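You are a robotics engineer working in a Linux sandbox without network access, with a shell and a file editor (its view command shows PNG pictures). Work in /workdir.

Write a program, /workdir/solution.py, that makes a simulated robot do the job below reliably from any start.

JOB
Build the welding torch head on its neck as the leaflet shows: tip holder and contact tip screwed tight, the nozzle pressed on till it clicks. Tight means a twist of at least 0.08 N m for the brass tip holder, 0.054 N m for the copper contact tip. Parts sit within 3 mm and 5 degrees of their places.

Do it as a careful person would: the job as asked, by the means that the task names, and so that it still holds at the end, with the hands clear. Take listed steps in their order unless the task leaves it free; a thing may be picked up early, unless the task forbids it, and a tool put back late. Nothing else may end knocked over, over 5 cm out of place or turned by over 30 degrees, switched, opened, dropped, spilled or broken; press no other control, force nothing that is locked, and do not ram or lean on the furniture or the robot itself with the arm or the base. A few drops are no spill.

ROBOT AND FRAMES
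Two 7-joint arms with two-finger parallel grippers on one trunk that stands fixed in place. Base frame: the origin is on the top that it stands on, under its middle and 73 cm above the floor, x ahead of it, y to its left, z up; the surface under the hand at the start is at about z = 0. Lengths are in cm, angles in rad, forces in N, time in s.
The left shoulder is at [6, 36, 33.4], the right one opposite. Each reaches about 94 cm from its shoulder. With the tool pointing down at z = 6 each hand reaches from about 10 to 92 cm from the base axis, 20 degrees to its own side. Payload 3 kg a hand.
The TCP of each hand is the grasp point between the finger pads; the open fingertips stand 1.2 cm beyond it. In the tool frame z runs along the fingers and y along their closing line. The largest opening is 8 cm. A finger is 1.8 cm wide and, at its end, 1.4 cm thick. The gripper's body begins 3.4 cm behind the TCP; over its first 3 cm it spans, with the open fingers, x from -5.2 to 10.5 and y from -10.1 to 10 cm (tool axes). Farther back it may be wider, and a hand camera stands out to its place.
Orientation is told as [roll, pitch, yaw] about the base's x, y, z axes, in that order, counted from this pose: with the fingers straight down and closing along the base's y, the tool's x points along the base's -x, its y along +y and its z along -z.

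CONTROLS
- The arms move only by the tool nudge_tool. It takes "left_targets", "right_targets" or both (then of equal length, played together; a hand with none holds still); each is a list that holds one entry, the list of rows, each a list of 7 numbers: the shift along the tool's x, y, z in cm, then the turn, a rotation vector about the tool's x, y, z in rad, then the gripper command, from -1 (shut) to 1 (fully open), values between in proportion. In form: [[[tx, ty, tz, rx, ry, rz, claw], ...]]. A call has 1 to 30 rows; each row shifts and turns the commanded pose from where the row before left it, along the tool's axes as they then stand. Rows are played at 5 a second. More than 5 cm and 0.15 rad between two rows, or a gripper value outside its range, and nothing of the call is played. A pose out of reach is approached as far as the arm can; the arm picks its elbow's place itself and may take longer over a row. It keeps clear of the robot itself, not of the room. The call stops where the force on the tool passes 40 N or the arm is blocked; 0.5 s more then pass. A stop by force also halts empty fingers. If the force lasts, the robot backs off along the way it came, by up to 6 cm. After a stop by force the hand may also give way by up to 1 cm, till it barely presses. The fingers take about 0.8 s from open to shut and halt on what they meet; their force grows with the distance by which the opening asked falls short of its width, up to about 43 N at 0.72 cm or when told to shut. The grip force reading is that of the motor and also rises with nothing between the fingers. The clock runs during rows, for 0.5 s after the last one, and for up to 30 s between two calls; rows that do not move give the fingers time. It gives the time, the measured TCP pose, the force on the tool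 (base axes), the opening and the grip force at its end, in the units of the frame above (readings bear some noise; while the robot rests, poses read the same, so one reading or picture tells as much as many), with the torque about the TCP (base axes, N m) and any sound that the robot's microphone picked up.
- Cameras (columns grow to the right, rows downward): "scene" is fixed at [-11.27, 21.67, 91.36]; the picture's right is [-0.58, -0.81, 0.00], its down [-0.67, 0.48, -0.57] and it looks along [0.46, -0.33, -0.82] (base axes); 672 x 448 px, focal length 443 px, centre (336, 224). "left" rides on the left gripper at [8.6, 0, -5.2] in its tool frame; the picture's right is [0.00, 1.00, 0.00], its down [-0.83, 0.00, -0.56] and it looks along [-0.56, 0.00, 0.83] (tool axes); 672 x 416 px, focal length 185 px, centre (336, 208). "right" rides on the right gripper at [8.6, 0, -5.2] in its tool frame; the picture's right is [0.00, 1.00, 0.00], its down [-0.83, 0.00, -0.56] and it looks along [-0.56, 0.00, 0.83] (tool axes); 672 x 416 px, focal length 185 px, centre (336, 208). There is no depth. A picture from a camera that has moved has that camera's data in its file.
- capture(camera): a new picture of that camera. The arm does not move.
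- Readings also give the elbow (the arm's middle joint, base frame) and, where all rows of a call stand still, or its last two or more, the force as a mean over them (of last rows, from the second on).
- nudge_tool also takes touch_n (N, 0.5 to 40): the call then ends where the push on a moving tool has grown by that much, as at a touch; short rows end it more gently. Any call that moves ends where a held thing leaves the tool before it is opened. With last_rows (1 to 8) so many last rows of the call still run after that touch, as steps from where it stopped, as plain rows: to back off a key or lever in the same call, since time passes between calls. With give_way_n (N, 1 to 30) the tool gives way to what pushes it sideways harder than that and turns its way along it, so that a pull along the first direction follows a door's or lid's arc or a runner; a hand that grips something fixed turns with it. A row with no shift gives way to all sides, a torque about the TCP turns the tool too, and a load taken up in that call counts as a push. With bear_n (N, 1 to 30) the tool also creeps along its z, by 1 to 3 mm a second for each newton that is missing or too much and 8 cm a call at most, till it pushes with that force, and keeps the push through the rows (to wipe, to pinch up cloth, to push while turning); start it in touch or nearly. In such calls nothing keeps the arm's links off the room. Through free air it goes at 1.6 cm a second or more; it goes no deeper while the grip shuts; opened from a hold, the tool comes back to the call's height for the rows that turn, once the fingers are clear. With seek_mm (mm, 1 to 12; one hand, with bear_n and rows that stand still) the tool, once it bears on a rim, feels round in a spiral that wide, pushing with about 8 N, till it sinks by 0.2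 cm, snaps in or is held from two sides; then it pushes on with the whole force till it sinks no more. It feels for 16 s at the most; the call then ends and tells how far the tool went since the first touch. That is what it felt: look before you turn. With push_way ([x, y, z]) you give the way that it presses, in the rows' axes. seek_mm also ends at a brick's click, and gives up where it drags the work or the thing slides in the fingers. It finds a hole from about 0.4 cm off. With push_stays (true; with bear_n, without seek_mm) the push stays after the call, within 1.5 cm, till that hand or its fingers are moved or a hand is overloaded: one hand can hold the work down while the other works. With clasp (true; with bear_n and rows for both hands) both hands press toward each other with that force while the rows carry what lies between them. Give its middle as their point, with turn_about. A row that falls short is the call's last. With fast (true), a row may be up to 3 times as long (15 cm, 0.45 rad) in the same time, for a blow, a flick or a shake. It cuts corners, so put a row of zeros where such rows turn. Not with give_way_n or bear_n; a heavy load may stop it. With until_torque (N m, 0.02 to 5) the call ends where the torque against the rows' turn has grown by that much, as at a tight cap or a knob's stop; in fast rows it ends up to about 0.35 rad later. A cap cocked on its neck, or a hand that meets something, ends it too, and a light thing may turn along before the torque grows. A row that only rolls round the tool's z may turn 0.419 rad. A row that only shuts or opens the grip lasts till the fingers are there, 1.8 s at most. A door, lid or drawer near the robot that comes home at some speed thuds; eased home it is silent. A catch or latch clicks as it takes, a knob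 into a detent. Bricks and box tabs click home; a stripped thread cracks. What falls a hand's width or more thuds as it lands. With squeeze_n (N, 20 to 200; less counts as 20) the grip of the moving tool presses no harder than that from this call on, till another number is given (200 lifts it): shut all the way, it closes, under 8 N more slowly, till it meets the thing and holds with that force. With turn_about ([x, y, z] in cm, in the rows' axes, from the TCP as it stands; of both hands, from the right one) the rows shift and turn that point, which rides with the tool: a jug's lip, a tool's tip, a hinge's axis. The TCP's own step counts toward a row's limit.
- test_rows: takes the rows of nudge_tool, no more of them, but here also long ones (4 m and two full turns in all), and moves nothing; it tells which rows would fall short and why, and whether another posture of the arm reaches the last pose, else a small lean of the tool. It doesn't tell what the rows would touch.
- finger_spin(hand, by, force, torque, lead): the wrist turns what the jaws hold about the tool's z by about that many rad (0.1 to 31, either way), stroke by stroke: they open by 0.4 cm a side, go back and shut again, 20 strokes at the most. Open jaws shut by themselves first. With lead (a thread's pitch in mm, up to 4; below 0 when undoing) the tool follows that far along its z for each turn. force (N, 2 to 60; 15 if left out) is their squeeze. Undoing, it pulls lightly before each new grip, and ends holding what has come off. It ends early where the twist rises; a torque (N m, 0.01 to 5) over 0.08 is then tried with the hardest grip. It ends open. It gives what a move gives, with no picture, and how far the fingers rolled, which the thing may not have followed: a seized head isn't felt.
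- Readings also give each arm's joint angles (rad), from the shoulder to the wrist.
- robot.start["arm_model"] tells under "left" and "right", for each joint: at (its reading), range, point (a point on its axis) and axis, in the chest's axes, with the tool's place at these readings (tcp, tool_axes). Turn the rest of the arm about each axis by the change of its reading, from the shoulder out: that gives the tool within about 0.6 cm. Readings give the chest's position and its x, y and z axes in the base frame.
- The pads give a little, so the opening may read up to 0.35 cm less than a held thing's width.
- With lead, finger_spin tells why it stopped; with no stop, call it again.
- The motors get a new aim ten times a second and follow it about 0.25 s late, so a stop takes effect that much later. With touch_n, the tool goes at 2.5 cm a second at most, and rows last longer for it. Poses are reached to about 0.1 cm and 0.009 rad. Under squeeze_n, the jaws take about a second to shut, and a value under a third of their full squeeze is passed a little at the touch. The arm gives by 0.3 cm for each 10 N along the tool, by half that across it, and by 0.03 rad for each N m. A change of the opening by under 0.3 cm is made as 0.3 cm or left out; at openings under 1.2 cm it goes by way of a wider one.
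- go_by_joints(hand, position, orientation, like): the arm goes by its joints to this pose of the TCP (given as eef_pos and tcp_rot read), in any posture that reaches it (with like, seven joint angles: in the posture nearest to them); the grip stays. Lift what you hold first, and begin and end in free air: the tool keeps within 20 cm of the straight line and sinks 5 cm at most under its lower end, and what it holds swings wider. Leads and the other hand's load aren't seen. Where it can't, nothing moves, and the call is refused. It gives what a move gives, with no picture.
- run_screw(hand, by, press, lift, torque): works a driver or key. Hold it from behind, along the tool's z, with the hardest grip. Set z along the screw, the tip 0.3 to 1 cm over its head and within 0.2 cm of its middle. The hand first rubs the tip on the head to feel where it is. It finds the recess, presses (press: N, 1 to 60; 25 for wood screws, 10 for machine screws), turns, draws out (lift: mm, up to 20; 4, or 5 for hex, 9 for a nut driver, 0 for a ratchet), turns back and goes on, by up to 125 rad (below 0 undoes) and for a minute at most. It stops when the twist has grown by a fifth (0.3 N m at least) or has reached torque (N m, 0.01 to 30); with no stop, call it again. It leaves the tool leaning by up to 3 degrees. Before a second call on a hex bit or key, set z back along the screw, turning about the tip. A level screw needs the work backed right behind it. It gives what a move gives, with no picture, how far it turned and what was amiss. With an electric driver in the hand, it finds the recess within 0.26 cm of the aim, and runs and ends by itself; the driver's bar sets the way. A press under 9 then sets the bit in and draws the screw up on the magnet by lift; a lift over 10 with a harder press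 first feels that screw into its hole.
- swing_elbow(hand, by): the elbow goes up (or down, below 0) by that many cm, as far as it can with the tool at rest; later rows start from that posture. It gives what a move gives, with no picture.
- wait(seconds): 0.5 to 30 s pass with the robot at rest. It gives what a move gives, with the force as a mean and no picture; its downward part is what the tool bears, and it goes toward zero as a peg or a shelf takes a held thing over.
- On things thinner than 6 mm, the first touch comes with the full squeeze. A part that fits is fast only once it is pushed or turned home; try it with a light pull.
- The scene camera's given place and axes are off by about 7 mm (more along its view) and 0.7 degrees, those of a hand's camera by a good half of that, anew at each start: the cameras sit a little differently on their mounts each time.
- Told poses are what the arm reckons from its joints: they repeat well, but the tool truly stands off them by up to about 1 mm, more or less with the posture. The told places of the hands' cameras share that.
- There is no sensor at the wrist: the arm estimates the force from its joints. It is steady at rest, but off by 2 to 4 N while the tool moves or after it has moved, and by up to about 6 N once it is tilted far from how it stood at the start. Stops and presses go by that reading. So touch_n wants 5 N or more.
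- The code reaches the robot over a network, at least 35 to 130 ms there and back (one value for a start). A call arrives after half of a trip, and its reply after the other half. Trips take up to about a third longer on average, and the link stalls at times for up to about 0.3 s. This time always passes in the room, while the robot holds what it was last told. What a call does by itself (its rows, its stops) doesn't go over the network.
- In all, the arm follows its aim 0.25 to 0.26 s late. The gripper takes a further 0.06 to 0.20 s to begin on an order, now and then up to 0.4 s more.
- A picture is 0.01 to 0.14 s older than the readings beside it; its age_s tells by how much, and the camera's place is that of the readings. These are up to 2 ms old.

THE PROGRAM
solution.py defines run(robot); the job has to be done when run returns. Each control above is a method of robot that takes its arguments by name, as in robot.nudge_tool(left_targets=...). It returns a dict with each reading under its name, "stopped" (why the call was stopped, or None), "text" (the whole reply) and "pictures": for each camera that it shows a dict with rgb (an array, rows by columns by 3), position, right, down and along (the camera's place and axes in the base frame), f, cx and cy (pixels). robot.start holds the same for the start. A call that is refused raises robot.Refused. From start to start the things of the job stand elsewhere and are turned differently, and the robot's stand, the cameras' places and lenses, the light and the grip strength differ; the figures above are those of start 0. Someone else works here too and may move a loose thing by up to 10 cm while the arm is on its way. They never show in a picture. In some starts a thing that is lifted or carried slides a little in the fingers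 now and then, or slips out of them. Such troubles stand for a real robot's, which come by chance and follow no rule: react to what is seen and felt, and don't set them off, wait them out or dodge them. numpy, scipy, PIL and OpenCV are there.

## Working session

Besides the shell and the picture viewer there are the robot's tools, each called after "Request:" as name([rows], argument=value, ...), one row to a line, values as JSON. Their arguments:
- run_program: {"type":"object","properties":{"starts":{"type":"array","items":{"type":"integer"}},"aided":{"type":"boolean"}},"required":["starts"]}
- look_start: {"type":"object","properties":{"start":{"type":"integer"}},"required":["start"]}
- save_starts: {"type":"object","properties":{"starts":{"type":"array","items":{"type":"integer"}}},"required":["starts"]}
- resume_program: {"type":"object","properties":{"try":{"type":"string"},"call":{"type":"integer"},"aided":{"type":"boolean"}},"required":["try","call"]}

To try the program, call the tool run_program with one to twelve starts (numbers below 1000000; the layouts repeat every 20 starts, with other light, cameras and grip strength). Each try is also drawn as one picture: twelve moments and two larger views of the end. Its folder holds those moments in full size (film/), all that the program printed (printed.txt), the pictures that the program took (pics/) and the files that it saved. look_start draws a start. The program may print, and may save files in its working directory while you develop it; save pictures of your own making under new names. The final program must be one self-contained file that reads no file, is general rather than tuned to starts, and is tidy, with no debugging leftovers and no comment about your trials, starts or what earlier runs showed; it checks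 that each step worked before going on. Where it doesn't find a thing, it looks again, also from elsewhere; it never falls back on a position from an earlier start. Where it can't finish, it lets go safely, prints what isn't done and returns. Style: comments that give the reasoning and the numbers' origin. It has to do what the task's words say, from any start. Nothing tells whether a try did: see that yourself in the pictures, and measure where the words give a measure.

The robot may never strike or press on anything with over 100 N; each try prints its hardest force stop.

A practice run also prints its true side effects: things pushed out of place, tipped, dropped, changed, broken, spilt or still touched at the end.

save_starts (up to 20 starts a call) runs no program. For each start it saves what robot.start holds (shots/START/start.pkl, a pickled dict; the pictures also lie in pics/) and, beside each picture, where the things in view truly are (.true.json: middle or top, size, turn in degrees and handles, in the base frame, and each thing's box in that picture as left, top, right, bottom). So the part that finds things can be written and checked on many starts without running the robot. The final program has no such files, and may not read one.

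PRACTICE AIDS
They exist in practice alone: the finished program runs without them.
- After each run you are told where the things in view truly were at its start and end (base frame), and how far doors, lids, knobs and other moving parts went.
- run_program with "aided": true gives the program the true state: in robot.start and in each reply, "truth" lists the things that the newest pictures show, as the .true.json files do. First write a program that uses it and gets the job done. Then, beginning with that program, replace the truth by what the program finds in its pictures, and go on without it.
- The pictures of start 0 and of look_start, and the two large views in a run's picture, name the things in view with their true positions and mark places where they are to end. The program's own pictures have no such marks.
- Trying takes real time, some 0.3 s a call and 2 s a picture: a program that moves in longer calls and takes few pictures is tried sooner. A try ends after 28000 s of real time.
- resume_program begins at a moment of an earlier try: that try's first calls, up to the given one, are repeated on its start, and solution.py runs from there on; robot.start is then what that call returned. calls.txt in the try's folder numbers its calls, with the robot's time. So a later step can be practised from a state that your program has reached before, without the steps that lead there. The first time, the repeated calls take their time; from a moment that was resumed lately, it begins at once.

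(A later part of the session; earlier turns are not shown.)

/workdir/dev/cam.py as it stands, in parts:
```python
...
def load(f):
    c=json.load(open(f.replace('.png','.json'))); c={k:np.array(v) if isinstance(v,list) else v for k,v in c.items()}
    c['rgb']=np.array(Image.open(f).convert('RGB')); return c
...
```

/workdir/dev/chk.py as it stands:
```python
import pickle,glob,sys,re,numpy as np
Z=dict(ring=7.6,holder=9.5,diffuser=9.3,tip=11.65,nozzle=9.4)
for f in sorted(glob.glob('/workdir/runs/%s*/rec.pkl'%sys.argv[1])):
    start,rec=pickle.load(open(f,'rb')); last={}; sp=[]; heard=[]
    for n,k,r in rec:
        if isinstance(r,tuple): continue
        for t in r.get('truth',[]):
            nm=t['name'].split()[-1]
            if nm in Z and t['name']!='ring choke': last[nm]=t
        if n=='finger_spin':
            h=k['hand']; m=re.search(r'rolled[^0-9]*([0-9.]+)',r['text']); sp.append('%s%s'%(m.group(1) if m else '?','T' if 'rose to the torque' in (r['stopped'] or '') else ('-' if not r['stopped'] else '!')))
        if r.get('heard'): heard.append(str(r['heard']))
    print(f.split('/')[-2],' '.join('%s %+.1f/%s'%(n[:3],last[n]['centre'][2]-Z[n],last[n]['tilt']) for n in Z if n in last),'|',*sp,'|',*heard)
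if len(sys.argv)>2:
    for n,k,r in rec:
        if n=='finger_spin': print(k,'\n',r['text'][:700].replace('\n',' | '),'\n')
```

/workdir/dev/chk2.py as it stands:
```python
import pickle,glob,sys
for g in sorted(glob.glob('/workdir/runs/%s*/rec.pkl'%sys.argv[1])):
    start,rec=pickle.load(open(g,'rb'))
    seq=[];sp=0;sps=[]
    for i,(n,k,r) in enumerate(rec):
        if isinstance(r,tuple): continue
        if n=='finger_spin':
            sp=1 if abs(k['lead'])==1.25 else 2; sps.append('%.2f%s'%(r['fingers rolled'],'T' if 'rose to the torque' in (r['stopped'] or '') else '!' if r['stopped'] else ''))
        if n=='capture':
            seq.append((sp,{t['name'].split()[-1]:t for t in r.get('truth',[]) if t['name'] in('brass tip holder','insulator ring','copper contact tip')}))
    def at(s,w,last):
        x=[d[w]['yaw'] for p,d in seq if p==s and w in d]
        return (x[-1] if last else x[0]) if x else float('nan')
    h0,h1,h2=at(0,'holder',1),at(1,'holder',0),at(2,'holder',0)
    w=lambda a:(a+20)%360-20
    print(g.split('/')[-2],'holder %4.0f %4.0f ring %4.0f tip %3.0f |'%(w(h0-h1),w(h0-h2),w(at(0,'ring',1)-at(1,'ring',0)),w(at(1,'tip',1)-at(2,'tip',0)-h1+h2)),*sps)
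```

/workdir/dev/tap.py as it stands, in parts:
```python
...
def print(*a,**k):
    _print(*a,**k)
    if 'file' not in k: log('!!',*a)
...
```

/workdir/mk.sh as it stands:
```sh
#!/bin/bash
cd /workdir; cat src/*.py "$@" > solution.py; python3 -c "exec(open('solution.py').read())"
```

View /tmp/a.png

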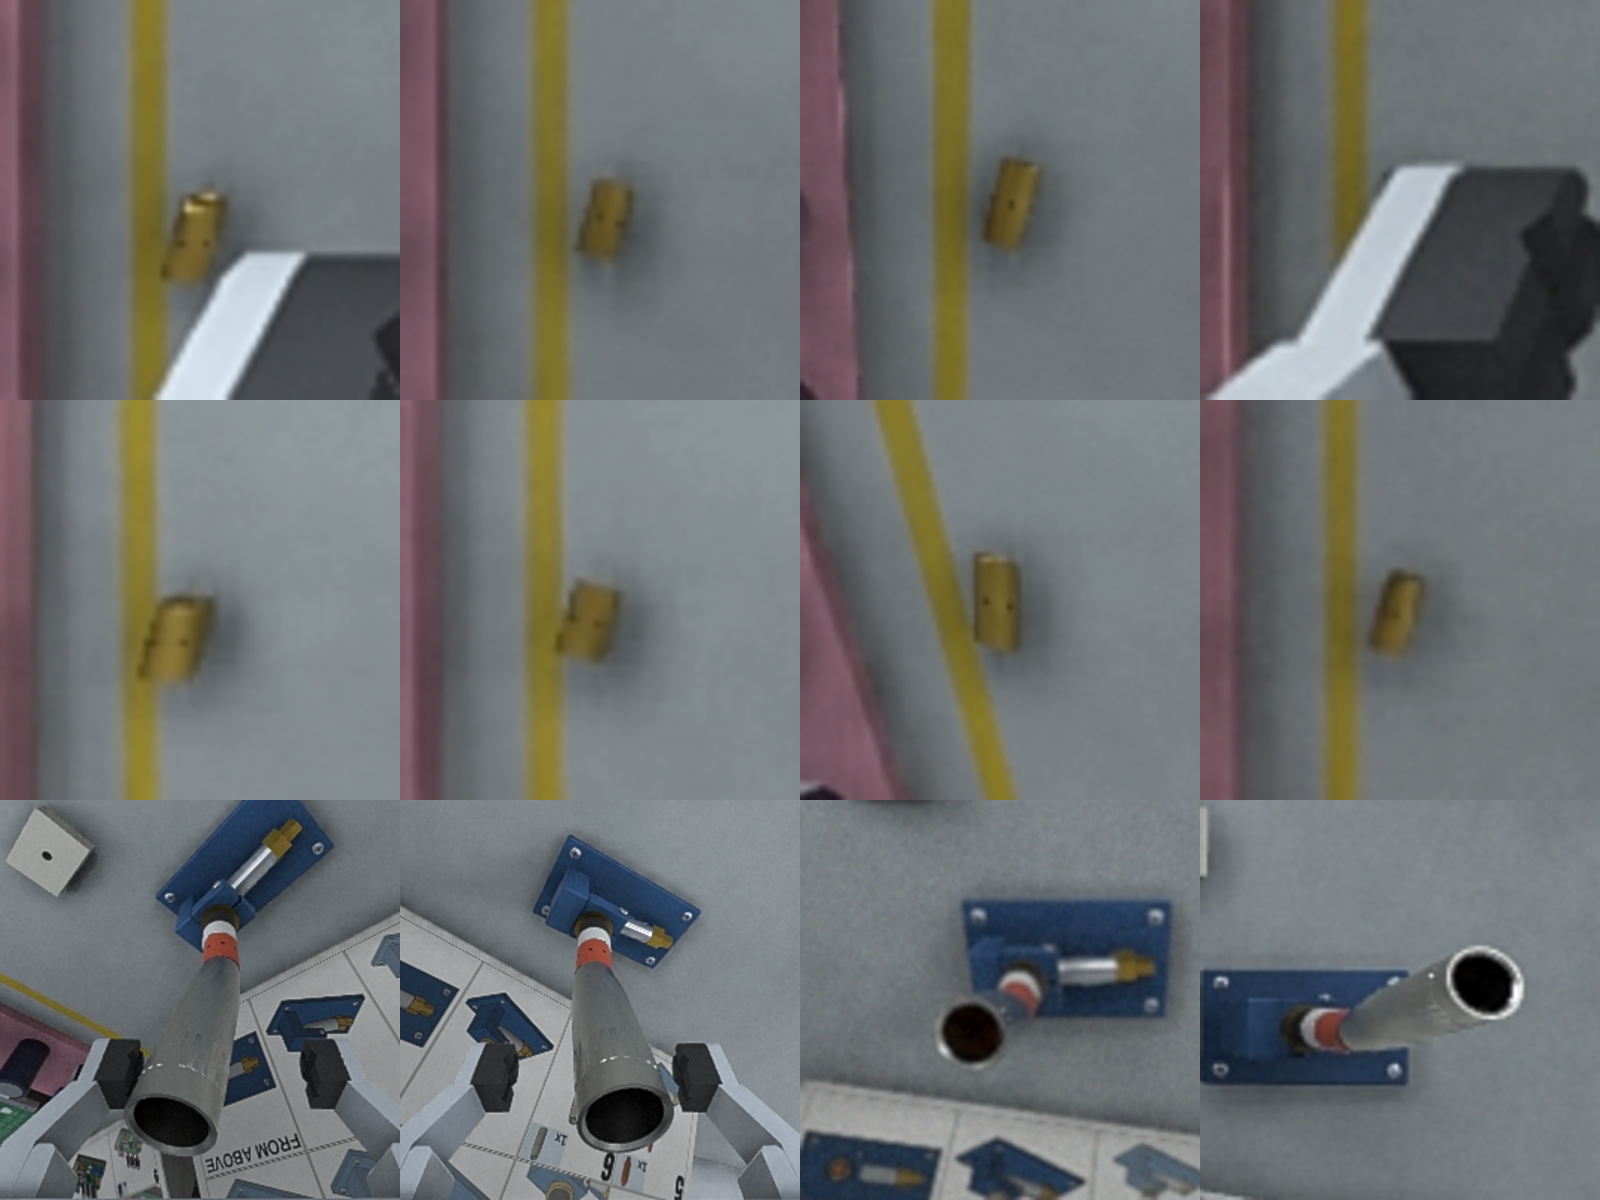

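```bash
cd /workdir && ./mk.sh dev/tap.py
```

```text
(no output)
```

Request:
run_program(starts=[301,304,310,305,312,313,314,315,316,317,318,319], aided=true)

```text
start 301: the program ran to its end; ended at 1286 s after 618 calls; force stops 1, the hardest at 40 N; side effects: none; picture: runs/068_start301/film.png
truly, at the start (base frame, cm): insulator ring middle [15.1, 6.8, 0.6], turned -6.0 degrees; gas diffuser middle [25.4, 4.5, 1.1], turned -72.0 degrees; brass tip holder middle [37.4, -1.3, 0.7], turned 62.0 degrees; copper contact tip middle [16.5, 19.8, 0.5], turned 110.0 degrees; gas nozzle middle [32.3, -17.7, 1.2], turned -12.0 degrees; torch head leaflet middle [54.0, -2.3, 13.3], turned -90.0 degrees; striped capacitor middle [37.0, -31.5, 3.5], turned -90.0 degrees; board relay middle [37.5, -37.9, 2.1], turned 0.0 degrees; striped capacitor middle [30.0, -31.5, 3.5], turned 0.0 degrees; power board leaflet middle [57.4, -55.0, 13.3], turned -90.0 degrees; board relay middle [30.5, -37.9, 2.1], turned 0.0 degrees; pink parts pad middle [30.0, -34.5, 0.6], turned -90.0 degrees; striped capacitor middle [23.0, -31.5, 3.5], turned 180.0 degrees; ring choke middle [23.0, -37.9, 2.6], turned 0.0 degrees
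truly, at the end (base frame, cm): insulator ring middle [32.0, -3.0, 7.6], turned -52.0 degrees; gas diffuser middle [32.0, -3.0, 9.3], turned -42.0 degrees; brass tip holder middle [32.0, -3.0, 9.5], turned -94.0 degrees; copper contact tip middle [32.0, -3.0, 11.7], turned -25.0 degrees; gas nozzle middle [32.0, -3.0, 9.5], turned -62.0 degrees; power board leaflet middle [57.4, -55.0, 13.3], turned -90.0 degrees
The torch head is built.

start 304: the program ran to its end; ended at 1168 s after 551 calls; force stops 0; side effects: none; picture: runs/068_start304/film.png
truly, at the start (base frame, cm): insulator ring middle [11.8, 14.5, 0.6], turned -139.0 degrees; gas diffuser middle [23.8, 23.0, 1.1], turned -76.0 degrees; brass tip holder middle [20.2, -21.3, 0.7], turned -152.0 degrees; copper contact tip middle [40.9, 5.7, 0.5], turned 39.0 degrees; gas nozzle middle [34.7, 15.1, 1.2], turned -48.0 degrees; torch head leaflet middle [56.0, 1.5, 13.3], turned -90.0 degrees; striped capacitor middle [37.0, -31.5, 3.5], turned -90.0 degrees; board relay middle [37.5, -37.9, 2.1], turned 0.0 degrees; striped capacitor middle [30.0, -31.5, 3.5], turned 0.0 degrees
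truly, at the end (base frame, cm): copper contact tip middle [32.0, -3.0, 11.7], turned -37.0 degrees; gas nozzle middle [32.0, -2.9, 9.5], turned -118.0 degrees; power board leaflet middle [57.4, -55.0, 13.3], turned -90.0 degrees
The torch head is built.

start 310: the program ran to its end; ended at 1950 s after 984 calls; force stops 0; side effects: none; picture: runs/068_start310/film.png
truly, at the start (base frame, cm): insulator ring middle [34.7, 23.9, 0.6], turned 117.0 degrees; gas diffuser middle [25.8, -3.8, 1.1], turned -11.0 degrees; brass tip holder middle [24.4, 22.4, 0.7], turned -123.0 degrees; copper contact tip middle [40.7, 1.9, 0.5], turned -86.0 degrees; gas nozzle middle [13.8, 19.3, 1.2], turned 30.0 degrees; torch head leaflet middle [57.8, 14.4, 13.3], turned -99.0 degrees; striped capacitor middle [42.0, -16.5, 3.5], turned -90.0 degrees; striped capacitor middle [35.0, -16.5, 3.5], turned 0.0 degrees; contact tip rack middle [26.0, 5.5, 0.6], turned -90.0 degrees; board relay middle [42.5, -22.9, 2.1], turned 0.0 degrees; pink parts pad middle [35.0, -19.5, 0.6], turned -90.0 degrees; striped capacitor middle [28.0, -16.5, 3.5], turned 180.0 degrees; board relay middle [35.5, -22.9, 2.1], turned 0.0 degrees
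truly, at the end (base frame, cm): copper contact tip middle [37.0, 12.0, 11.7], turned 22.0 degrees; gas nozzle middle [37.0, 12.1, 9.5], turned 67.0 degrees; power board leaflet middle [62.4, -40.0, 13.3], turned -90.0 degrees; grey parts pad middle [35.0, -60.5, 1.1], turned -90.0 degrees; fan housing middle [36.0, -80.5, 2.1], turned -90.0 degrees
Attempt 1: the gas diffuser is not where it was seen.
Attempt 1: the contact tip slipped out of the fingers.
Attempt 1: the gas nozzle slipped out of the fingers.
Attempt 2: the gas nozzle slipped out of the fingers.
Attempt 3: the gas nozzle slipped out of the fingers.
The torch head is built.

start 305: the program ran to its end; ended at 1213 s after 552 calls; force stops 0; side effects: none; picture: runs/068_start305/film.png
truly, at the start (base frame, cm): insulator ring middle [18.1, 2.1, 0.6], turned 102.0 degrees; gas diffuser middle [31.3, 34.5, 1.1], turned -42.0 degrees; brass tip holder middle [24.6, 20.3, 0.7], turned -61.0 degrees; copper contact tip middle [29.6, 16.7, 0.5], turned 170.0 degrees; gas nozzle middle [18.6, 10.3, 1.2], turned 1.0 degrees; torch head leaflet middle [53.4, 20.9, 13.3], turned -92.0 degrees; striped capacitor middle [42.0, -16.5, 3.5], turned -90.0 degrees; board relay middle [42.5, -22.9, 2.1], turned 0.0 degrees
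truly, at the end (base frame, cm): copper contact tip middle [37.0, 12.0, 11.7], turned -49.0 degrees; gas nozzle middle [37.0, 12.0, 9.5], turned -119.0 degrees; power board leaflet middle [62.4, -40.0, 13.3], turned -90.0 degrees; grey parts pad middle [35.0, -60.5, 1.1], turned -90.0 degrees; fan housing middle [36.0, -80.5, 2.1], turned -90.0 degrees
Attempt 1: the contact tip is not where it was seen.
The torch head is built.

start 312: the program ran to its end; ended at 1174 s after 552 calls; force stops 0; side effects: none; picture: runs/068_start312/film.png
truly, at the start (base frame, cm): insulator ring middle [37.2, 12.8, 0.6], turned 124.0 degrees; gas diffuser middle [32.3, -10.4, 1.1], turned -24.0 degrees; brass tip holder middle [23.7, 6.5, 0.7], turned 41.0 degrees; copper contact tip middle [35.4, -3.2, 1.2], turned 108.0 degrees; gas nozzle middle [20.9, 0.0, 1.2], turned 118.0 degrees; torch head leaflet middle [52.9, 2.2, 13.3], turned -96.0 degrees; striped capacitor middle [37.0, -31.5, 3.5], turned -90.0 degrees; board relay middle [37.5, -37.9, 2.1], turned 0.0 degrees; striped capacitor middle [30.0, -31.5, 3.5], turned 0.0 degrees
truly, at the end (base frame, cm): insulator ring middle [32.0, -3.0, 7.6], turned 152.0 degrees; gas diffuser middle [32.0, -3.0, 9.3], turned -172.0 degrees; brass tip holder middle [32.0, -3.0, 9.5], turned -129.0 degrees; copper contact tip middle [32.0, -3.0, 11.7], turned -91.0 degrees; gas nozzle middle [32.1, -3.0, 9.5], turned -53.0 degrees; power board leaflet middle [57.4, -55.0, 13.3], turned -90.0 degrees
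The torch head is built.

start 313: the program ran to its end; ended at 1098 s after 493 calls; force stops 0; side effects: none; picture: runs/068_start313/film.png
truly, at the start (base frame, cm): insulator ring middle [29.7, 11.8, 0.6], turned 169.0 degrees; gas diffuser middle [20.8, 12.1, 1.1], turned -102.0 degrees; brass tip holder middle [24.9, 4.1, 0.7], turned -175.0 degrees; copper contact tip middle [18.8, -13.0, 0.5], turned 82.0 degrees; gas nozzle middle [34.5, -4.6, 1.2], turned -118.0 degrees; torch head leaflet middle [54.4, 15.5, 13.3], turned -98.0 degrees; striped capacitor middle [37.0, -26.5, 3.5], turned -90.0 degrees; board relay middle [37.5, -32.9, 2.1], turned 0.0 degrees; striped capacitor middle [30.0, -26.5, 3.5], turned 0.0 degrees; power board leaflet middle [57.4, -50.0, 13.3], turned -90.0 degrees; board relay middle [30.5, -32.9, 2.1], turned 0.0 degrees; pink parts pad middle [30.0, -29.5, 0.6], turned -90.0 degrees
truly, at the end (base frame, cm): insulator ring middle [32.0, 2.0, 7.6], turned -73.0 degrees; gas diffuser middle [32.0, 2.0, 9.3], turned -74.0 degrees; brass tip holder middle [32.0, 2.0, 9.5], turned -72.0 degrees; copper contact tip middle [32.0, 2.0, 11.7], turned -19.0 degrees; gas nozzle middle [32.0, 2.0, 9.5], turned -61.0 degrees; power board leaflet middle [57.4, -50.0, 13.3], turned -90.0 degrees
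Attempt 1: the gas diffuser is not where it was seen.
The torch head is built.

start 314: the program ran to its end; ended at 1293 s after 647 calls; force stops 0; side effects: none; picture: runs/068_start314/film.png
truly, at the start (base frame, cm): insulator ring middle [19.0, -8.4, 0.6], turned 4.0 degrees; gas diffuser middle [31.3, -1.7, 1.1], turned -77.0 degrees; brass tip holder middle [43.1, 11.7, 0.7], turned 159.0 degrees; copper contact tip middle [29.1, -14.4, 0.5], turned -144.0 degrees; gas nozzle middle [23.4, 6.1, 1.2], turned -34.0 degrees; torch head leaflet middle [59.1, 5.5, 13.3], turned -89.0 degrees; striped capacitor middle [42.0, -26.5, 3.5], turned -90.0 degrees; board relay middle [42.5, -32.9, 2.1], turned 0.0 degrees; striped capacitor middle [35.0, -26.5, 3.5], turned 0.0 degrees; power board leaflet middle [62.4, -50.0, 13.3], turned -90.0 degrees; contact tip rack middle [26.0, -4.5, 0.6], turned -90.0 degrees; board relay middle [35.5, -32.9, 2.1], turned 0.0 degrees; pink parts pad middle [35.0, -29.5, 0.6], turned -90.0 degrees
truly, at the end (base frame, cm): copper contact tip middle [37.0, 2.0, 11.7], turned -42.0 degrees; gas nozzle middle [37.0, 2.0, 9.5], turned -156.0 degrees; power board leaflet middle [62.4, -50.0, 13.3], turned -90.0 degrees; grey parts pad middle [35.0, -70.5, 1.1], turned -90.0 degrees
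Attempt 1: the gas nozzle slipped out of the fingers.
The torch head is built.

start 315: the program ran to its end; ended at 1256 s after 559 calls; force stops 0; side effects: none; picture: runs/068_start315/film.png
truly, at the start (base frame, cm): insulator ring middle [23.2, 10.5, 0.6], turned -83.0 degrees; gas diffuser middle [41.9, 8.8, 1.1], turned 106.0 degrees; brass tip holder middle [25.4, -8.3, 0.7], turned 74.0 degrees; copper contact tip middle [20.4, -9.1, 0.5], turned -127.0 degrees; gas nozzle middle [45.2, -13.7, 1.2], turned -62.0 degrees; striped capacitor middle [42.0, -36.5, 3.5], turned -90.0 degrees; torch head leaflet middle [61.5, -3.9, 13.3], turned -89.0 degrees; board relay middle [42.5, -42.9, 2.1], turned 0.0 degrees; striped capacitor middle [35.0, -36.5, 3.5], turned 0.0 degrees; board relay middle [35.5, -42.9, 2.1], turned 0.0 degrees; power board leaflet middle [62.4, -60.0, 13.3], turned -90.0 degrees; pink parts pad middle [35.0, -39.5, 0.6], turned -90.0 degrees; striped capacitor middle [28.0, -36.5, 3.5], turned -180.0 degrees
truly, at the end (base frame, cm): insulator ring middle [37.0, -8.0, 7.6], turned -53.0 degrees; gas diffuser middle [37.0, -8.0, 9.3], turned 136.0 degrees; brass tip holder middle [37.0, -8.0, 9.5], turned -12.0 degrees; copper contact tip middle [37.0, -8.0, 11.7], turned 33.0 degrees; gas nozzle middle [37.1, -8.1, 9.5], turned -48.0 degrees; power board leaflet middle [62.4, -60.0, 13.3], turned -90.0 degrees; board relay middle [42.5, -42.9, 2.1], turned 0.0 degrees; striped capacitor middle [42.0, -36.5, 3.5], turned -90.0 degrees; board relay middle [35.5, -42.9, 2.1], turned 0.0 degrees
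The torch head is built.

start 316: the program ran to its end; ended at 1367 s after 664 calls; force stops 0; side effects: none; picture: runs/068_start316/film.png
truly, at the start (base frame, cm): insulator ring middle [33.3, 12.8, 0.6], turned -171.0 degrees; gas diffuser middle [43.2, -7.1, 1.1], turned 24.0 degrees; brass tip holder middle [43.5, -13.4, 0.7], turned 93.0 degrees; copper contact tip middle [28.8, 5.9, 0.5], turned -26.0 degrees; gas nozzle middle [21.7, 3.0, 1.2], turned -86.0 degrees; striped capacitor middle [42.0, -26.5, 3.5], turned -90.0 degrees; torch head leaflet middle [58.2, 3.8, 13.3], turned -91.0 degrees; striped capacitor middle [35.0, -26.5, 3.5], turned 0.0 degrees; board relay middle [42.5, -32.9, 2.1], turned 0.0 degrees; board relay middle [35.5, -32.9, 2.1], turned 0.0 degrees; pink parts pad middle [35.0, -29.5, 0.6], turned -90.0 degrees; striped capacitor middle [28.0, -26.5, 3.5], turned -180.0 degrees; ring choke middle [28.0, -32.9, 2.6], turned 0.0 degrees; power board leaflet middle [62.4, -50.0, 13.3], turned -90.0 degrees; contact tip rack middle [26.0, -4.5, 0.6], turned -90.0 degrees
truly, at the end (base frame, cm): insulator ring middle [37.0, 2.0, 7.6], turned -68.0 degrees; gas diffuser middle [37.0, 2.0, 9.3], turned -4.0 degrees; brass tip holder middle [37.0, 2.0, 9.5], turned 41.0 degrees; copper contact tip middle [37.0, 2.0, 11.7], turned -47.0 degrees; gas nozzle middle [37.1, 2.0, 9.5], turned -61.0 degrees; power board leaflet middle [62.4, -50.0, 13.3], turned -90.0 degrees; grey parts pad middle [35.0, -70.5, 1.1], turned -90.0 degrees
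The torch head is built.

start 317: the program ran to its end; ended at 1101 s after 521 calls; force stops 0; side effects: none; picture: runs/068_start317/film.png
truly, at the start (base frame, cm): insulator ring middle [22.0, 6.4, 0.6], turned 18.0 degrees; gas diffuser middle [43.9, -1.4, 1.1], turned 178.0 degrees; brass tip holder middle [27.8, 24.8, 0.7], turned 175.0 degrees; copper contact tip middle [27.5, 8.9, 0.5], turned 120.0 degrees; gas nozzle middle [16.0, -8.3, 1.2], turned 75.0 degrees; torch head leaflet middle [61.1, 3.4, 13.3], turned -87.0 degrees; striped capacitor middle [42.0, -21.5, 3.5], turned -90.0 degrees; striped capacitor middle [35.0, -21.5, 3.5], turned 0.0 degrees; board relay middle [42.5, -27.9, 2.1], turned 0.0 degrees; board relay middle [35.5, -27.9, 2.1], turned 0.0 degrees; pink parts pad middle [35.0, -24.5, 0.6], turned -90.0 degrees; striped capacitor middle [28.0, -21.5, 3.5], turned -180.0 degrees; ring choke middle [28.0, -27.9, 2.6], turned 0.0 degrees; power board leaflet middle [62.4, -45.0, 13.3], turned -90.0 degrees; contact tip rack middle [26.0, 0.5, 0.6], turned -90.0 degrees
truly, at the end (base frame, cm): copper contact tip middle [37.0, 7.0, 11.7], turned -32.0 degrees; gas nozzle middle [37.0, 7.1, 9.5], turned -21.0 degrees; power board leaflet middle [62.4, -45.0, 13.3], turned -90.0 degrees; grey parts pad middle [35.0, -65.5, 1.1], turned -90.0 degrees
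Attempt 1: the gas nozzle slipped out of the fingers.
The torch head is built.

start 318: the program ran to its end; ended at 1155 s after 550 calls; force stops 1, the hardest at 40 N; side effects: none; picture: runs/068_start318/film.png
truly, at the start (base frame, cm): insulator ring middle [38.5, 13.7, 0.6], turned -2.0 degrees; gas diffuser middle [39.4, 20.5, 1.1], turned 148.0 degrees; brass tip holder middle [34.9, -4.4, 0.7], turned -113.0 degrees; copper contact tip middle [26.9, 7.1, 0.5], turned 22.0 degrees; gas nozzle middle [18.0, 7.7, 1.2], turned 167.0 degrees; torch head leaflet middle [58.2, -3.6, 13.3], turned -91.0 degrees; striped capacitor middle [42.0, -26.5, 3.5], turned -90.0 degrees; striped capacitor middle [35.0, -26.5, 3.5], turned 0.0 degrees; board relay middle [42.5, -32.9, 2.1], turned 0.0 degrees; contact tip rack middle [26.0, -4.5, 0.6], turned -90.0 degrees; pink parts pad middle [35.0, -29.5, 0.6], turned -90.0 degrees; striped capacitor middle [28.0, -26.5, 3.5], turned 180.0 degrees; board relay middle [35.5, -32.9, 2.1], turned 0.0 degrees
truly, at the end (base frame, cm): copper contact tip middle [37.0, 2.0, 11.7], turned -22.0 degrees; gas nozzle middle [37.1, 1.9, 9.5], turned -119.0 degrees; power board leaflet middle [62.4, -50.0, 13.3], turned -90.0 degrees; grey parts pad middle [35.0, -70.5, 1.1], turned -90.0 degrees
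Attempt 1: the right hand did not get where it was sent.
The torch head is built.

start 319: the program ran to its end; ended at 1250 s after 590 calls; force stops 0; side effects: none; picture: runs/068_start319/film.png
truly, at the start (base frame, cm): insulator ring middle [21.7, 35.7, 0.6], turned 90.0 degrees; gas diffuser middle [30.9, 13.8, 1.1], turned 46.0 degrees; brass tip holder middle [31.6, 6.8, 0.7], turned -180.0 degrees; copper contact tip middle [38.8, -3.2, 0.5], turned 119.0 degrees; gas nozzle middle [12.9, 5.8, 1.2], turned 30.0 degrees; torch head leaflet middle [58.7, 17.1, 13.3], turned -95.0 degrees; striped capacitor middle [42.0, -16.5, 3.5], turned -90.0 degrees; striped capacitor middle [35.0, -16.5, 3.5], turned 0.0 degrees; board relay middle [42.5, -22.9, 2.1], turned 0.0 degrees; contact tip rack middle [26.0, 5.5, 0.6], turned -90.0 degrees; striped capacitor middle [28.0, -16.5, 3.5], turned 180.0 degrees; pink parts pad middle [35.0, -19.5, 0.6], turned -90.0 degrees; board relay middle [35.5, -22.9, 2.1], turned 0.0 degrees
truly, at the end (base frame, cm): gas nozzle middle [37.1, 12.0, 9.5], turned -62.0 degrees; power board leaflet middle [62.4, -40.0, 13.3], turned -90.0 degrees; grey parts pad middle [35.0, -60.5, 1.1], turned -90.0 degrees; fan housing middle [36.0, -80.5, 2.1], turned -90.0 degrees
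The torch head is built.
```

```bash
cd /workdir; for r in 068_start301 068_start318; do echo == $r; grep -nE "40 N|force on|passed|blocked" runs/$r/log.txt | cut -c1-260 | head -4; done; python3 dev/chk2.py 068; python3 dev/chk.py 068 | tail -30
```

```text
== 068_start301
141:#119 nudge r t 209.2 [31.97, -3.02, 8.26] [-0.002, 0.002, 0.497] op 1.89 F [-1.4, -1.6, 2.6] targets=12 touch_n=7.0 stopped in row 11 (right hand): the force on the tool changed by as mu
194:#161 nudge r t 273.4 [37.38, -1.35, 2.56] [-0.002, 0.004, 0.04] op 0.0 F [0.3, -1.1, 2.2] targets=14 touch_n=7.0 stopped in row 13 (right hand): the force on the tool changed by as mu
195:#162 nudge r t 274.5 [37.41, -1.2, 2.53] [-0.002, 0.004, 0.04] op 0.0 F [-0.2, -3.0, 0.8] targets=22 touch_n=15 stopped in row 3 (right hand): the force on the tool passed its limit 
262:#218 nudge l t 374.8 [37.88, -2.3, 2.58] [0.004, 0.0, 0.028] op 0.0 F [-0.2, 0.7, 0.4] targets=14 touch_n=7.0 stopped in row 13 (left hand): the force on the tool changed by as muc
== 068_start318
136:#114 nudge r t 213.0 [37.06, 2.0, 8.32] [0.0, 0.001, 0.498] op 1.92 F [0.5, -1.1, 0.5] targets=12 touch_n=7.0 stopped in row 11 (right hand): the force on the tool changed by as mu
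292:#234 nudge r t 391.8 [35.98, -1.07, 16.59] [0.0, -0.786, 1.573] op 2.92 F [1.6, -2.0, 1.2] targets=6 stopped in row 3 (left hand): the force on the tool passed its limit a
307:#246 nudge l t 416.5 [19.98, -14.04, 2.56] [-0.004, 0.0, 1.574] op 1.32 F [-0.5, 1.0, 0.9] targets=11 touch_n=7.0 stopped in row 11 (left hand): the force on the tool changed by as muc
360:#283 nudge l t 473.1 [37.03, 2.02, 11.38] [0.002, -0.004, -0.501] op 1.32 F [0.1, 0.2, 0.7] targets=7 touch_n=7.0 stopped in row 6 (left hand): the force on the tool changed by as much
068_start301 holder   -2   -2 ring    0 tip   1 | 20.25 6.34T -4.00 2.30T 0.04T 20.25 4.55T 0.99
068_start304 holder   15   15 ring    0 tip   0 | 20.25 7.52T -4.00 3.18T 0.04T 20.25 4.55T 0.04T
068_start305 holder    0    0 ring    0 tip  -1 | 19.20 7.92T -4.00 2.32T 0.99 17.45 7.37T 0.04T
068_start310 holder    6    6 ring    0 tip  -2 | 19.20 5.64T -4.00 4.24T -4.00 4.12T -4.00 4.12T 0.99 17.45 7.24T 0.52T
068_start312 holder   17   96 ring    0 tip  -6 | 20.25 8.46T -4.00 3.61T 0.99 20.25 10.54T 0.99
068_start313 holder    0   44 ring   -3 tip  -1 | 19.55 7.47T -4.00 1.52T 0.16T 20.07 5.64T 0.04T
068_start314 holder   16   92 ring    0 tip   1 | 20.07 6.98T -4.00 2.55T 0.52T 17.10 8.60T 0.04T
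068_start315 holder   34   34 ring    0 tip   0 | 17.10 8.13T -4.00 5.03T -4.00 3.42T 0.04T 20.25 4.55T 0.04T
068_start316 holder   18   29 ring    1 tip  -3 | 20.07 8.39T -4.00 2.36T 0.65T 20.07 5.01T 0.04T
068_start317 holder    4    4 ring   -5 tip  -1 | 19.37 8.19T -4.00 2.16T 0.99 19.20 5.62T 0.04T
068_start318 holder   -5   -5 ring   -2 tip  -2 | 20.07 7.03T -4.00 1.92T 0.04T 20.07 5.01T 0.04T
068_start319 holder   -1   -1 ring   -2 tip  -5 | 20.59 6.35T -4.00 1.10T 0.04T 17.45 7.89T 0.23T
068_start301 rin +0.0/0 hol +0.0/0 dif +0.0/0 tip +0.0/0 noz +0.1/1 | 20.246- 6.336T 3.997- 2.304T 0.035T 20.246- 4.555T 0.995- | snap
068_start304 rin +0.0/0 hol +0.0/0 dif +0.0/0 tip +0.0/0 noz +0.1/1 | 20.246- 7.522T 3.997- 3.176T 0.035T 20.246- 4.555T 0.035T | snap
068_start305 rin +0.0/0 hol +0.0/0 dif +0.0/0 tip +0.0/0 noz +0.1/1 | 19.199- 7.924T 3.997- 2.321T 0.995- 17.453- 7.365T 0.035T | snap
068_start310 rin +0.0/0 hol +0.0/0 dif +0.0/0 tip +0.0/0 noz +0.1/1 | 19.199- 5.637T 3.997- 4.241T 3.997- 4.119T 3.997- 4.119T 0.995- 17.453- 7.243T 0.524T | thud thud snap
068_start312 rin +0.0/0 hol +0.0/0 dif +0.0/0 tip +0.0/0 noz +0.1/1 | 20.246- 8.465T 3.997- 3.613T 0.995- 20.246- 10.542T 0.995- | snap
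068_start313 rin +0.0/0 hol +0.0/0 dif +0.0/0 tip +0.0/0 noz +0.1/0 | 19.548- 7.47T 3.997- 1.518T 0.157T 20.071- 5.637T 0.035T | snap
068_start314 rin +0.0/0 hol +0.0/0 dif +0.0/0 tip +0.0/0 noz +0.1/1 | 20.071- 6.981T 3.997- 2.548T 0.524T 17.104- 8.604T 0.035T | snap
068_start315 rin +0.0/0 hol +0.0/0 dif +0.0/0 tip +0.0/0 noz +0.1/1 | 17.104- 8.133T 3.997- 5.027T 3.997- 3.421T 0.035T 20.246- 4.555T 0.035T | snap
068_start316 rin +0.0/0 hol +0.0/0 dif +0.0/0 tip +0.0/0 noz +0.1/1 | 20.071- 8.395T 3.997- 2.356T 0.646T 20.071- 5.009T 0.035T | snap
068_start317 rin +0.0/0 hol +0.0/0 dif +0.0/0 tip +0.0/0 noz +0.1/1 | 19.373- 8.186T 3.997- 2.164T 0.995- 19.199- 5.62T 0.035T | snap
068_start318 rin +0.0/0 hol +0.0/0 dif +0.0/0 tip +0.0/0 noz +0.1/1 | 20.071- 7.034T 3.997- 1.92T 0.035T 20.071- 5.009T 0.035T | snap
068_start319 rin +0.0/0 hol +0.0/0 dif +0.0/0 tip +0.0/0 noz +0.1/1 | 20.595- 6.353T 3.997- 1.1T 0.035T 17.453- 7.889T 0.227T | snap
```

```bash
cd /workdir && cat > dev/yaws.py <<'E'
import pickle,sys
for run in sys.argv[1:]:
    start,rec=pickle.load(open(f'/workdir/runs/{run}/rec.pkl','rb')); print(run); last=None; on=False
    for i,(n,k,r) in enumerate(rec):
        if isinstance(r,tuple): continue
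        if n=='finger_spin': print('  #%d spin by %s F%s T%.3f ->'%(i+1,k['by'],k['force'],k['torque']),r['fingers rolled'],r['strokes'],(r['stopped'] or '')[:50],r[k['hand']+'_eef_pos'][2],r[k['hand']+'_ft_torque'])
        if n=='capture':
            d={t['name'].split()[-1]:(t['yaw'],t['centre'][2]) for t in r.get('truth',[]) if t['name'] in('brass tip holder','insulator ring','copper contact tip','gas diffuser') and t['centre'][2]>7 and t['centre'][2]<12.5 and t.get('tilt',0)<5}
            if d!=last and 'holder' in d: print('  #%d'%(i+1),d); last=d
E
python3 dev/yaws.py 068_start314 068_start312 068_start313 | cut -c1-200
```

```text
068_start314
  #237 {'ring': (-26.0, 7.6), 'holder': (-39.0, 12.3)}
  #246 {'ring': (-26.0, 7.6), 'holder': (-38.0, 10.0)}
  #252 spin by 31 F22 T0.120 -> 20.071 7  10.56 [-0.37, -0.01, -0.07]
  #253 spin by 31 F22 T0.120 -> 6.981 5 the twist at the wrist rose to the torque asked fo 10.35 [-0.16, -0.11, 0.02]
  #254 spin by -4.0 F60 T0.300 -> -3.997 3  10.47 [-0.22, 0.05, 0.09]
  #258 spin by 31 F22 T0.120 -> 2.548 3 the twist at the wrist rose to the torque asked fo 10.4 [-0.1, -0.1, 0.02]
  #259 spin by 1.0 F30 T0.144 -> 0.524 2 the twist at the wrist rose to the torque asked fo 10.36 [-0.22, -0.27, -0.08]
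  #268 {'ring': (-26.0, 7.6), 'holder': (-54.0, 9.5)}
  #313 {'ring': (-25.0, 7.6), 'diffuser': (78.0, 9.3), 'holder': (-51.0, 9.5)}
  #436 {'ring': (-25.0, 7.6), 'diffuser': (78.0, 9.3), 'holder': (-51.0, 9.5), 'tip': (35.0, 12.1)}
  #442 spin by 31 F22 T0.081 -> 17.104 6  12.31 [-0.26, 0.21, -0.1]
  #443 spin by 31 F22 T0.081 -> 8.604 5 the twist at the wrist rose to the torque asked fo 12.09 [-0.1, 0.26, -0.23]
  #444 spin by 1.0 F30 T0.097 -> 0.035 2 the twist at the wrist rose to the torque asked fo 12.09 [-0.2, 0.16, -0.09]
  #450 {'ring': (-26.0, 7.6), 'diffuser': (77.0, 9.3), 'holder': (-130.0, 9.5), 'tip': (-42.0, 11.7)}
068_start312
  #288 {'ring': (152.0, 7.6), 'holder': (-36.0, 12.2)}
  #297 {'ring': (152.0, 7.6), 'holder': (-33.0, 10.0)}
  #303 spin by 31 F22 T0.120 -> 20.246 7  10.6 [-0.06, 0.22, 0.08]
  #304 spin by 31 F22 T0.120 -> 8.465 5 the twist at the wrist rose to the torque asked fo 10.61 [0.28, 0.35, 0.0]
  #305 spin by -4.0 F60 T0.300 -> -3.997 3  10.69 [0.03, 0.22, 0.02]
  #312 spin by 31 F22 T0.120 -> 3.613 3 the twist at the wrist rose to the torque asked fo 10.45 [-0.07, 0.18, 0.05]
  #313 spin by 1.0 F30 T0.144 -> 0.995 1  10.45 [0.04, 0.11, 0.0]
  #322 {'ring': (152.0, 7.6), 'holder': (-50.0, 9.5)}
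  #367 {'ring': (152.0, 7.6), 'diffuser': (-173.0, 9.3), 'holder': (-50.0, 9.5)}
  #446 {'ring': (152.0, 7.6), 'diffuser': (-173.0, 9.3), 'holder': (-50.0, 9.5), 'tip': (-19.0, 12.1)}
  #452 spin by 31 F22 T0.081 -> 20.246 7  12.25 [0.04, 0.15, 0.08]
  #453 spin by 31 F22 T0.081 -> 10.542 9 the twist at the wrist rose to the torque asked fo 12.23 [-0.11, 0.27, 0.02]
  #454 spin by 1.0 F30 T0.097 -> 0.995 1  12.22 [-0.02, 0.36, 0.02]
  #460 {'ring': (151.0, 7.6), 'diffuser': (-173.0, 9.3), 'holder': (-129.0, 9.5), 'tip': (-92.0, 11.7)}
  #547 {'ring': (152.0, 7.6), 'diffuser': (-172.0, 9.3), 'holder': (-129.0, 9.5), 'tip': (-91.0, 11.7)}
068_start313
  #186 {'ring': (-76.0, 7.6), 'holder': (-28.0, 12.2)}
  #195 {'ring': (-76.0, 7.6), 'holder': (-28.0, 10.0)}
  #201 spin by 31 F22 T0.120 -> 19.548 7  10.55 [-0.02, 0.1, -0.27]
  #202 spin by 31 F22 T0.120 -> 7.47 6 the twist at the wrist rose to the torque asked fo 10.27 [-0.17, 0.37, -0.1]
  #203 spin by -4.0 F60 T0.300 -> -3.997 3  10.35 [-0.23, 0.28, -0.22]
  #207 spin by 31 F22 T0.120 -> 1.518 4 the twist at the wrist rose to the torque asked fo 10.47 [-0.11, 0.29, -0.24]
  #208 spin by 1.0 F30 T0.144 -> 0.157 2 the twist at the wrist rose to the torque asked fo 10.43 [-0.13, 0.27, -0.22]
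  #217 {'ring': (-73.0, 7.6), 'holder': (-28.0, 9.5)}
  #304 {'ring': (-73.0, 7.6), 'diffuser': (-74.0, 9.3), 'holder': (-28.0, 9.5)}
  #385 {'ring': (-73.0, 7.6), 'diffuser': (-74.0, 9.3), 'holder': (-28.0, 9.5), 'tip': (24.0, 12.1)}
  #391 spin by 31 F22 T0.081 -> 20.071 7  12.41 [0.05, -0.43, -0.12]
  #392 spin by 31 F22 T0.081 -> 5.637 4 the twist at the wrist rose to the torque asked fo 12.29 [-0.14, -0.21, -0.07]
  #393 spin by 1.0 F30 T0.097 -> 0.035 2 the twist at the wrist rose to the torque asked fo 12.27 [-0.13, -0.11, -0.03]
  #399 {'ring': (-73.0, 7.6), 'diffuser': (-74.0, 9.3), 'holder': (-72.0, 9.5), 'tip': (-19.0, 11.7)}
```

```bash
cd /workdir && sed -n 186,200p runs/068_start301/log.txt | cut -c1-330; echo; sed -n 272,296p runs/068_start318/log.txt | cut -c1-330
```

```text
#156 test r eve every row is in reach
#157 nudge r t 265.1 [37.29, -1.38, 5.96] [-0.002, 0.004, 0.04] op 7.98 F [-0.4, 1.3, 1.8] targets=12 
#158 nudge r t 268.5 [37.29, -1.38, 5.95] [-0.002, 0.004, 0.04] op 0.0 F [-0.3, 1.1, 1.9] targets=1 
#159 capture right ring [32.0, -3.0, 7.6]/0 diffuser [25.4, 4.5, 1.1]/0 holder [37.4, -1.3, 0.7]/90 tip [16.5, 19.8, 0.5]/90 nozzle [32.3, -17.7, 1.2]/90
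  = shows (v159, holder@[37.33 -1.4   0.62]/[0.47 0.89 0.  ]) -> True 0.0s
  = wide_bore_votes (holder@[37.33 -1.4   0.61]/[ 0.47  0.88 -0.  ], (v135, v143, v151, v159)) -> 0.011 0.0s
  = settle (holder@[37.33 -1.4   0.62]/[0.47 0.89 0.  ], (v135, v143, v151, v159)) -> holder@[37.33 -1.4   0.61]/[ 0.47  0.88 -0.  ] 0.2s
#160 nudge r t 270.2 [37.27, -1.39, 5.48] [-0.002, 0.004, 0.04] op 0.0 F [-0.1, 0.7, 1.5] targets=4 
#161 nudge r t 273.4 [37.38, -1.35, 2.56] [-0.002, 0.004, 0.04] op 0.0 F [0.3, -1.1, 2.2] targets=14 touch_n=7.0 stopped in row 13 (right hand): the force on the tool changed by as mu
#162 nudge r t 274.5 [37.41, -1.2, 2.53] [-0.002, 0.004, 0.04] op 0.0 F [-0.2, -3.0, 0.8] targets=22 touch_n=15 stopped in row 3 (right hand): the force on the tool passed its limit 
#163 nudge r t 275.7 [37.36, -1.19, 6.0] [-0.002, 0.004, 0.04] op 0.0 F [-0.2, -2.9, -1.4] targets=3 
>> inspect (, tip holder)
>> survey ()
#164 nudge r t 278.1 [37.3, -1.34, 30.04] [-0.002, 0.004, 0.038] op 0.0 F [-0.9, -1.1, 0.1] targets=9 
#165 go_by r t 279.6 [20.0, 0.99, 30.03] [-0.004, 0.592, -0.004] op 0.0 F [0.5, -0.6, 1.3] 

#219 go_by l t 371.2 [41.37, 55.34, 41.86] [0.009, -0.007, 0.0] op 3.44 F [0.7, 0.9, 0.5] 
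#220 go_by l t 374.3 [36.01, 4.25, 22.93] [0.009, -0.785, -1.578] op 3.44 F [-0.5, 2.6, 0.4] 
#221 test l eve every row is in reach
#222 nudge l t 376.6 [36.04, 4.26, 22.96] [0.007, -0.785, -1.576] op 3.44 F [-0.5, 2.6, 0.4] targets=8 
#223 nudge l t 378.0 [36.04, 4.26, 22.96] [0.007, -0.785, -1.576] op 3.44 F [-0.5, 2.6, 0.4] targets=4 
#224 capture left ring [37.0, 2.0, 7.6]/0 diffuser [39.4, 20.5, 1.1]/0 holder [36.0, 1.2, 15.7]/45 tip [26.9, 7.1, 0.5]/90 nozzle [18.0, 7.7, 1.2]/90
  = wide_bore_votes (holder@[36.07  1.16 15.71]/[-0.    0.71  0.7 ], (v224)) -> 0.062 0.0s
#225 nudge l t 381.5 [36.1, 4.98, 19.51] [-0.77, -0.194, -0.192] op 3.44 F [0.3, 3.8, 0.4] targets=14 
#226 capture left ring [37.0, 2.0, 7.6]/0 diffuser [39.4, 20.5, 1.1]/0 holder [36.0, 1.2, 15.7]/45 tip [26.9, 7.1, 0.5]/90 nozzle [18.0, 7.7, 1.2]/90
  = wide_bore_votes (holder@[36.06  1.26 15.72]/[-0.    0.72  0.7 ], (v224, v226)) -> 0.030 0.0s
#227 nudge l t 385.1 [36.03, 5.07, 19.42] [0.005, -0.803, -1.576] op 3.44 F [-1.2, 2.9, 0.3] targets=14 
#228 capture left ring [37.0, 2.0, 7.6]/0 diffuser [39.4, 20.5, 1.1]/0 holder [36.0, 1.2, 15.7]/45 tip [26.9, 7.1, 0.5]/90 nozzle [18.0, 7.7, 1.2]/90
  = wide_bore_votes (holder@[36.08  1.23 15.7 ]/[-0.01  0.72  0.7 ], (v224, v226, v228)) -> 0.015 0.0s
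#229 nudge l t 386.9 [36.04, 2.13, 16.56] [0.005, -0.803, -1.576] op 3.44 F [-1.0, 2.2, -0.1] targets=5 
#230 capture left ring [37.0, 2.0, 7.6]/0 diffuser [39.4, 20.5, 1.1]/0 holder [36.0, 1.2, 15.7]/45 tip [26.9, 7.1, 0.5]/90 nozzle [18.0, 7.7, 1.2]/90
  = wide_bore_votes (holder@[36.08  1.23 15.7 ]/[-0.01  0.72  0.7 ], (v224, v226, v228, v230)) -> 0.660 0.0s
#231 nudge l t 388.6 [36.04, 2.13, 16.56] [0.005, -0.803, -1.567] op 3.44 F [-0.8, 2.5, 0.2] targets=4 
#232 nudge l t 389.8 [36.05, 2.13, 16.56] [0.005, -0.803, -1.565] op 1.32 F [0.0, 2.5, 0.3] targets=1 squeeze=40 
  = grip holder@[36.08  1.23 15.7 ]/[-0.01  0.72  0.7 ] held holder@[-0.01  0.    1.25]/[-0.  0. -1.]
#233 nudge r t 390.8 [36.04, 0.04, 15.48] [-0.002, -0.786, 1.574] op 2.92 F [1.8, -1.6, 0.5] targets=1 
#234 nudge r t 391.8 [35.98, -1.07, 16.59] [0.0, -0.786, 1.573] op 2.92 F [1.6, -2.0, 1.2] targets=6 stopped in row 3 (left hand): the force on the tool passed its limit a
!! Attempt 1: the right hand did not get where it was sent.
>> recover ()
#235 nudge r t 393.4 [35.92, -4.65, 20.12] [-0.002, -0.786, 1.571] op 2.92 F [2.8, -1.1, -0.3] targets=5 
>> set_down (, left)
```

```bash
cd /workdir && ls -lt dev | head -14; cat dev/ringexp.py; cat dev/curve.py | head -30; ls runs | tail -70 | tr '\n' ' '
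```

```text
total 232560
-rw-r--r-- 1 agent agent       785 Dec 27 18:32 yaws.py
-rw-r--r-- 1 agent agent      1024 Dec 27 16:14 chk2.py
-rw-r--r-- 1 agent agent      1450 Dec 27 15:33 rep.py
-rw-r--r-- 1 agent agent      1956 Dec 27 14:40 ringexp.py
-rw-r--r-- 1 agent agent      4540 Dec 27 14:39 phase.pkl
-rw-r--r-- 1 agent agent       699 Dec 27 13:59 fine.py
-rw-r--r-- 1 agent agent      1158 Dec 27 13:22 curve.py
-rw-r--r-- 1 agent agent      1003 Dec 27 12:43 chk.py
-rw-r--r-- 1 agent agent      4739 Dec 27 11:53 tap.py
-rw-r--r-- 1 agent agent      1135 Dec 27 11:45 loc.py
-rw-r--r-- 1 agent agent 120924480 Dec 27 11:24 surv.pkl
-rw-r--r-- 1 agent agent       931 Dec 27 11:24 surv.py
-rw-r--r-- 1 agent agent       630 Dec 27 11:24 cal.py
def run(robot):
    import numpy as np
    from scipy.spatial.transform import Rotation as Ro
    hand=min(('left','right'),key=lambda h:robot.start[h+'_eef_pos'][2])
    S={'r':robot.start}
    def st():
        r=robot.capture(camera=hand)
        d={t['name'].split()[-1]:t for t in r['truth'] if t['name'] in('brass tip holder','insulator ring')}
        return d['holder']['centre'][2],int(d['holder']['yaw']),'ring',int(d['ring']['yaw']),d['ring']['centre'],d['ring']['tilt']
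    def R(): return Ro.from_euler('xyz',S['r'][hand+'_tcp_rot']).as_matrix()@np.diag([-1.,1,-1])
    def P(): return np.array(S['r'][hand+'_eef_pos'])
    def go(d,claw,roll=0,n=3,**k):
        v=np.array(d,float)@R()/n
        S['r']=robot.nudge_tool(**{hand+'_targets':[[[*map(float,v),0,0,roll/n,claw]]*n+[[0]*6+[claw]]*2]},**k)
    def spin(by,**k):
        S['r']=r=robot.finger_spin(hand=hand,by=by,force=22,lead=1.25 if by>0 else -1.25,**k); return r
    def tighten(tag):
        for _ in range(3):
            r=spin(31,torque=0.1)
            if r['stopped']: break
        print(tag,'->',st(),flush=True)
    home=P().copy()
    def ring(d,roll=0):
        p=P().copy()
        go([0,0,0],-0.1); 
        q=S['r'][hand+'_joint angles'][6]; go([0,0,0],-0.1,roll=q+1.0,n=10)
        go([home[0]-P()[0],home[1]-P()[1],8.35-P()[2]],-0.1)
        go([0,0,0],-1,n=1,squeeze_n=20)
        go(d,-1,roll=0); 
        if roll: go([0,0,0],-1,roll=roll,n=4)
        f=S['r'][hand+'_wrist_force']
        go([0,0,0],-0.1); go([home[0]-P()[0],home[1]-P()[1],p[2]-P()[2]],-0.1); go([0,0,0],-0.42)
        return f
    print(st())
    tighten('plain')
    for d,roll in EXPS:
        for _ in range(1): r=spin(-5.0)
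        go([0,0,0],-0.42)
        f=ring(d,roll) if d is not None else None
        s=st()
        tighten('%s %s F%s undone %s'%(d,roll,f,s[:4]))
EXPS=[(None,0),([0,0,0],0),([0.15,0,0],0),([-0.15,0,0],0),([0,0.15,0],0),([0,-0.15,0],0),([0,0,0],0.3),([0,0,0],0)]


def curve(robot,hand,word='tip holder',first=6.0,lead=1.25,Ts=(0.04,0.06,0.08,0.1,0.12,0.15,0.18,0.21,0.25,0.3)):
    import numpy as np
    def yaw():
        r=robot.capture(camera=hand)
        return [(t['centre'][2],int(t['yaw'])) for t in r['truth'] if 'tip holder' in t['name'] or 'insulator' in t['name'] or 'copper' in t['name'] if t['centre'][2]>5]
    def rows(rs,claw,**k): return robot.nudge_tool(**{hand+'_targets':[[list(r)+[claw] for r in rs]]},**k)
    r=robot.finger_spin(hand=hand,by=first,force=22,lead=lead); print(r['fingers rolled'],r['stopped'],yaw())
    op=r[hand+'_opening']; cl=op/4-1
    for T in Ts:
        out=[]
        for rep in range(4):
            q=r[hand+'_joint angles'][6]; d=q+1.2
            n=int(abs(d)/0.3)+1
            rows([[0,0,0,0,0,d/n]]*n+[[0]*6]*2,cl)
            a=rows([[0]*6]*3,-1.0,squeeze_n=200)
            r=rows([[0,0,0.0004,0,0,0.02]]*30,-1.0,until_torque=T); st=r['stopped']
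            out.append('%.2f%s%s%s'%(a[hand+'_joint angles'][6]-r[hand+'_joint angles'][6],'T' if st else '',yaw(),r.get('heard') or ''))
            r=rows([[0]*6],cl)
            if st: break
        print(T,*out)
048_start103 048_start109 048_start112 048_start113 048_start116 049_start200 049_start201 049_start202 049_start203 049_start204 049_start205 049_start206 049_start207 049_start208 049_start209 049_start210 049_start211 050_start207 051_start207 052_start207 053_start200 053_start207 054_start207 055_start207 056_start207 057_start207 058_start207 059_start207 060_start207 061_start205 062_start210 063_start200 064_start206 065_start212 065_start213 065_start214 065_start215 065_start216 065_start217 065_start218 065_start219 065_start220 065_start221 065_start224 065_start229 066_start220 067_start300 067_start301 067_start302 067_start303 067_start304 067_start305 067_start306 067_start307 067_start308 067_start309 067_start310 067_start311 068_start301 068_start304 068_start305 068_start310 068_start312 068_start313 068_start314 068_start315 068_start316 068_start317 068_start318 068_start319 
```

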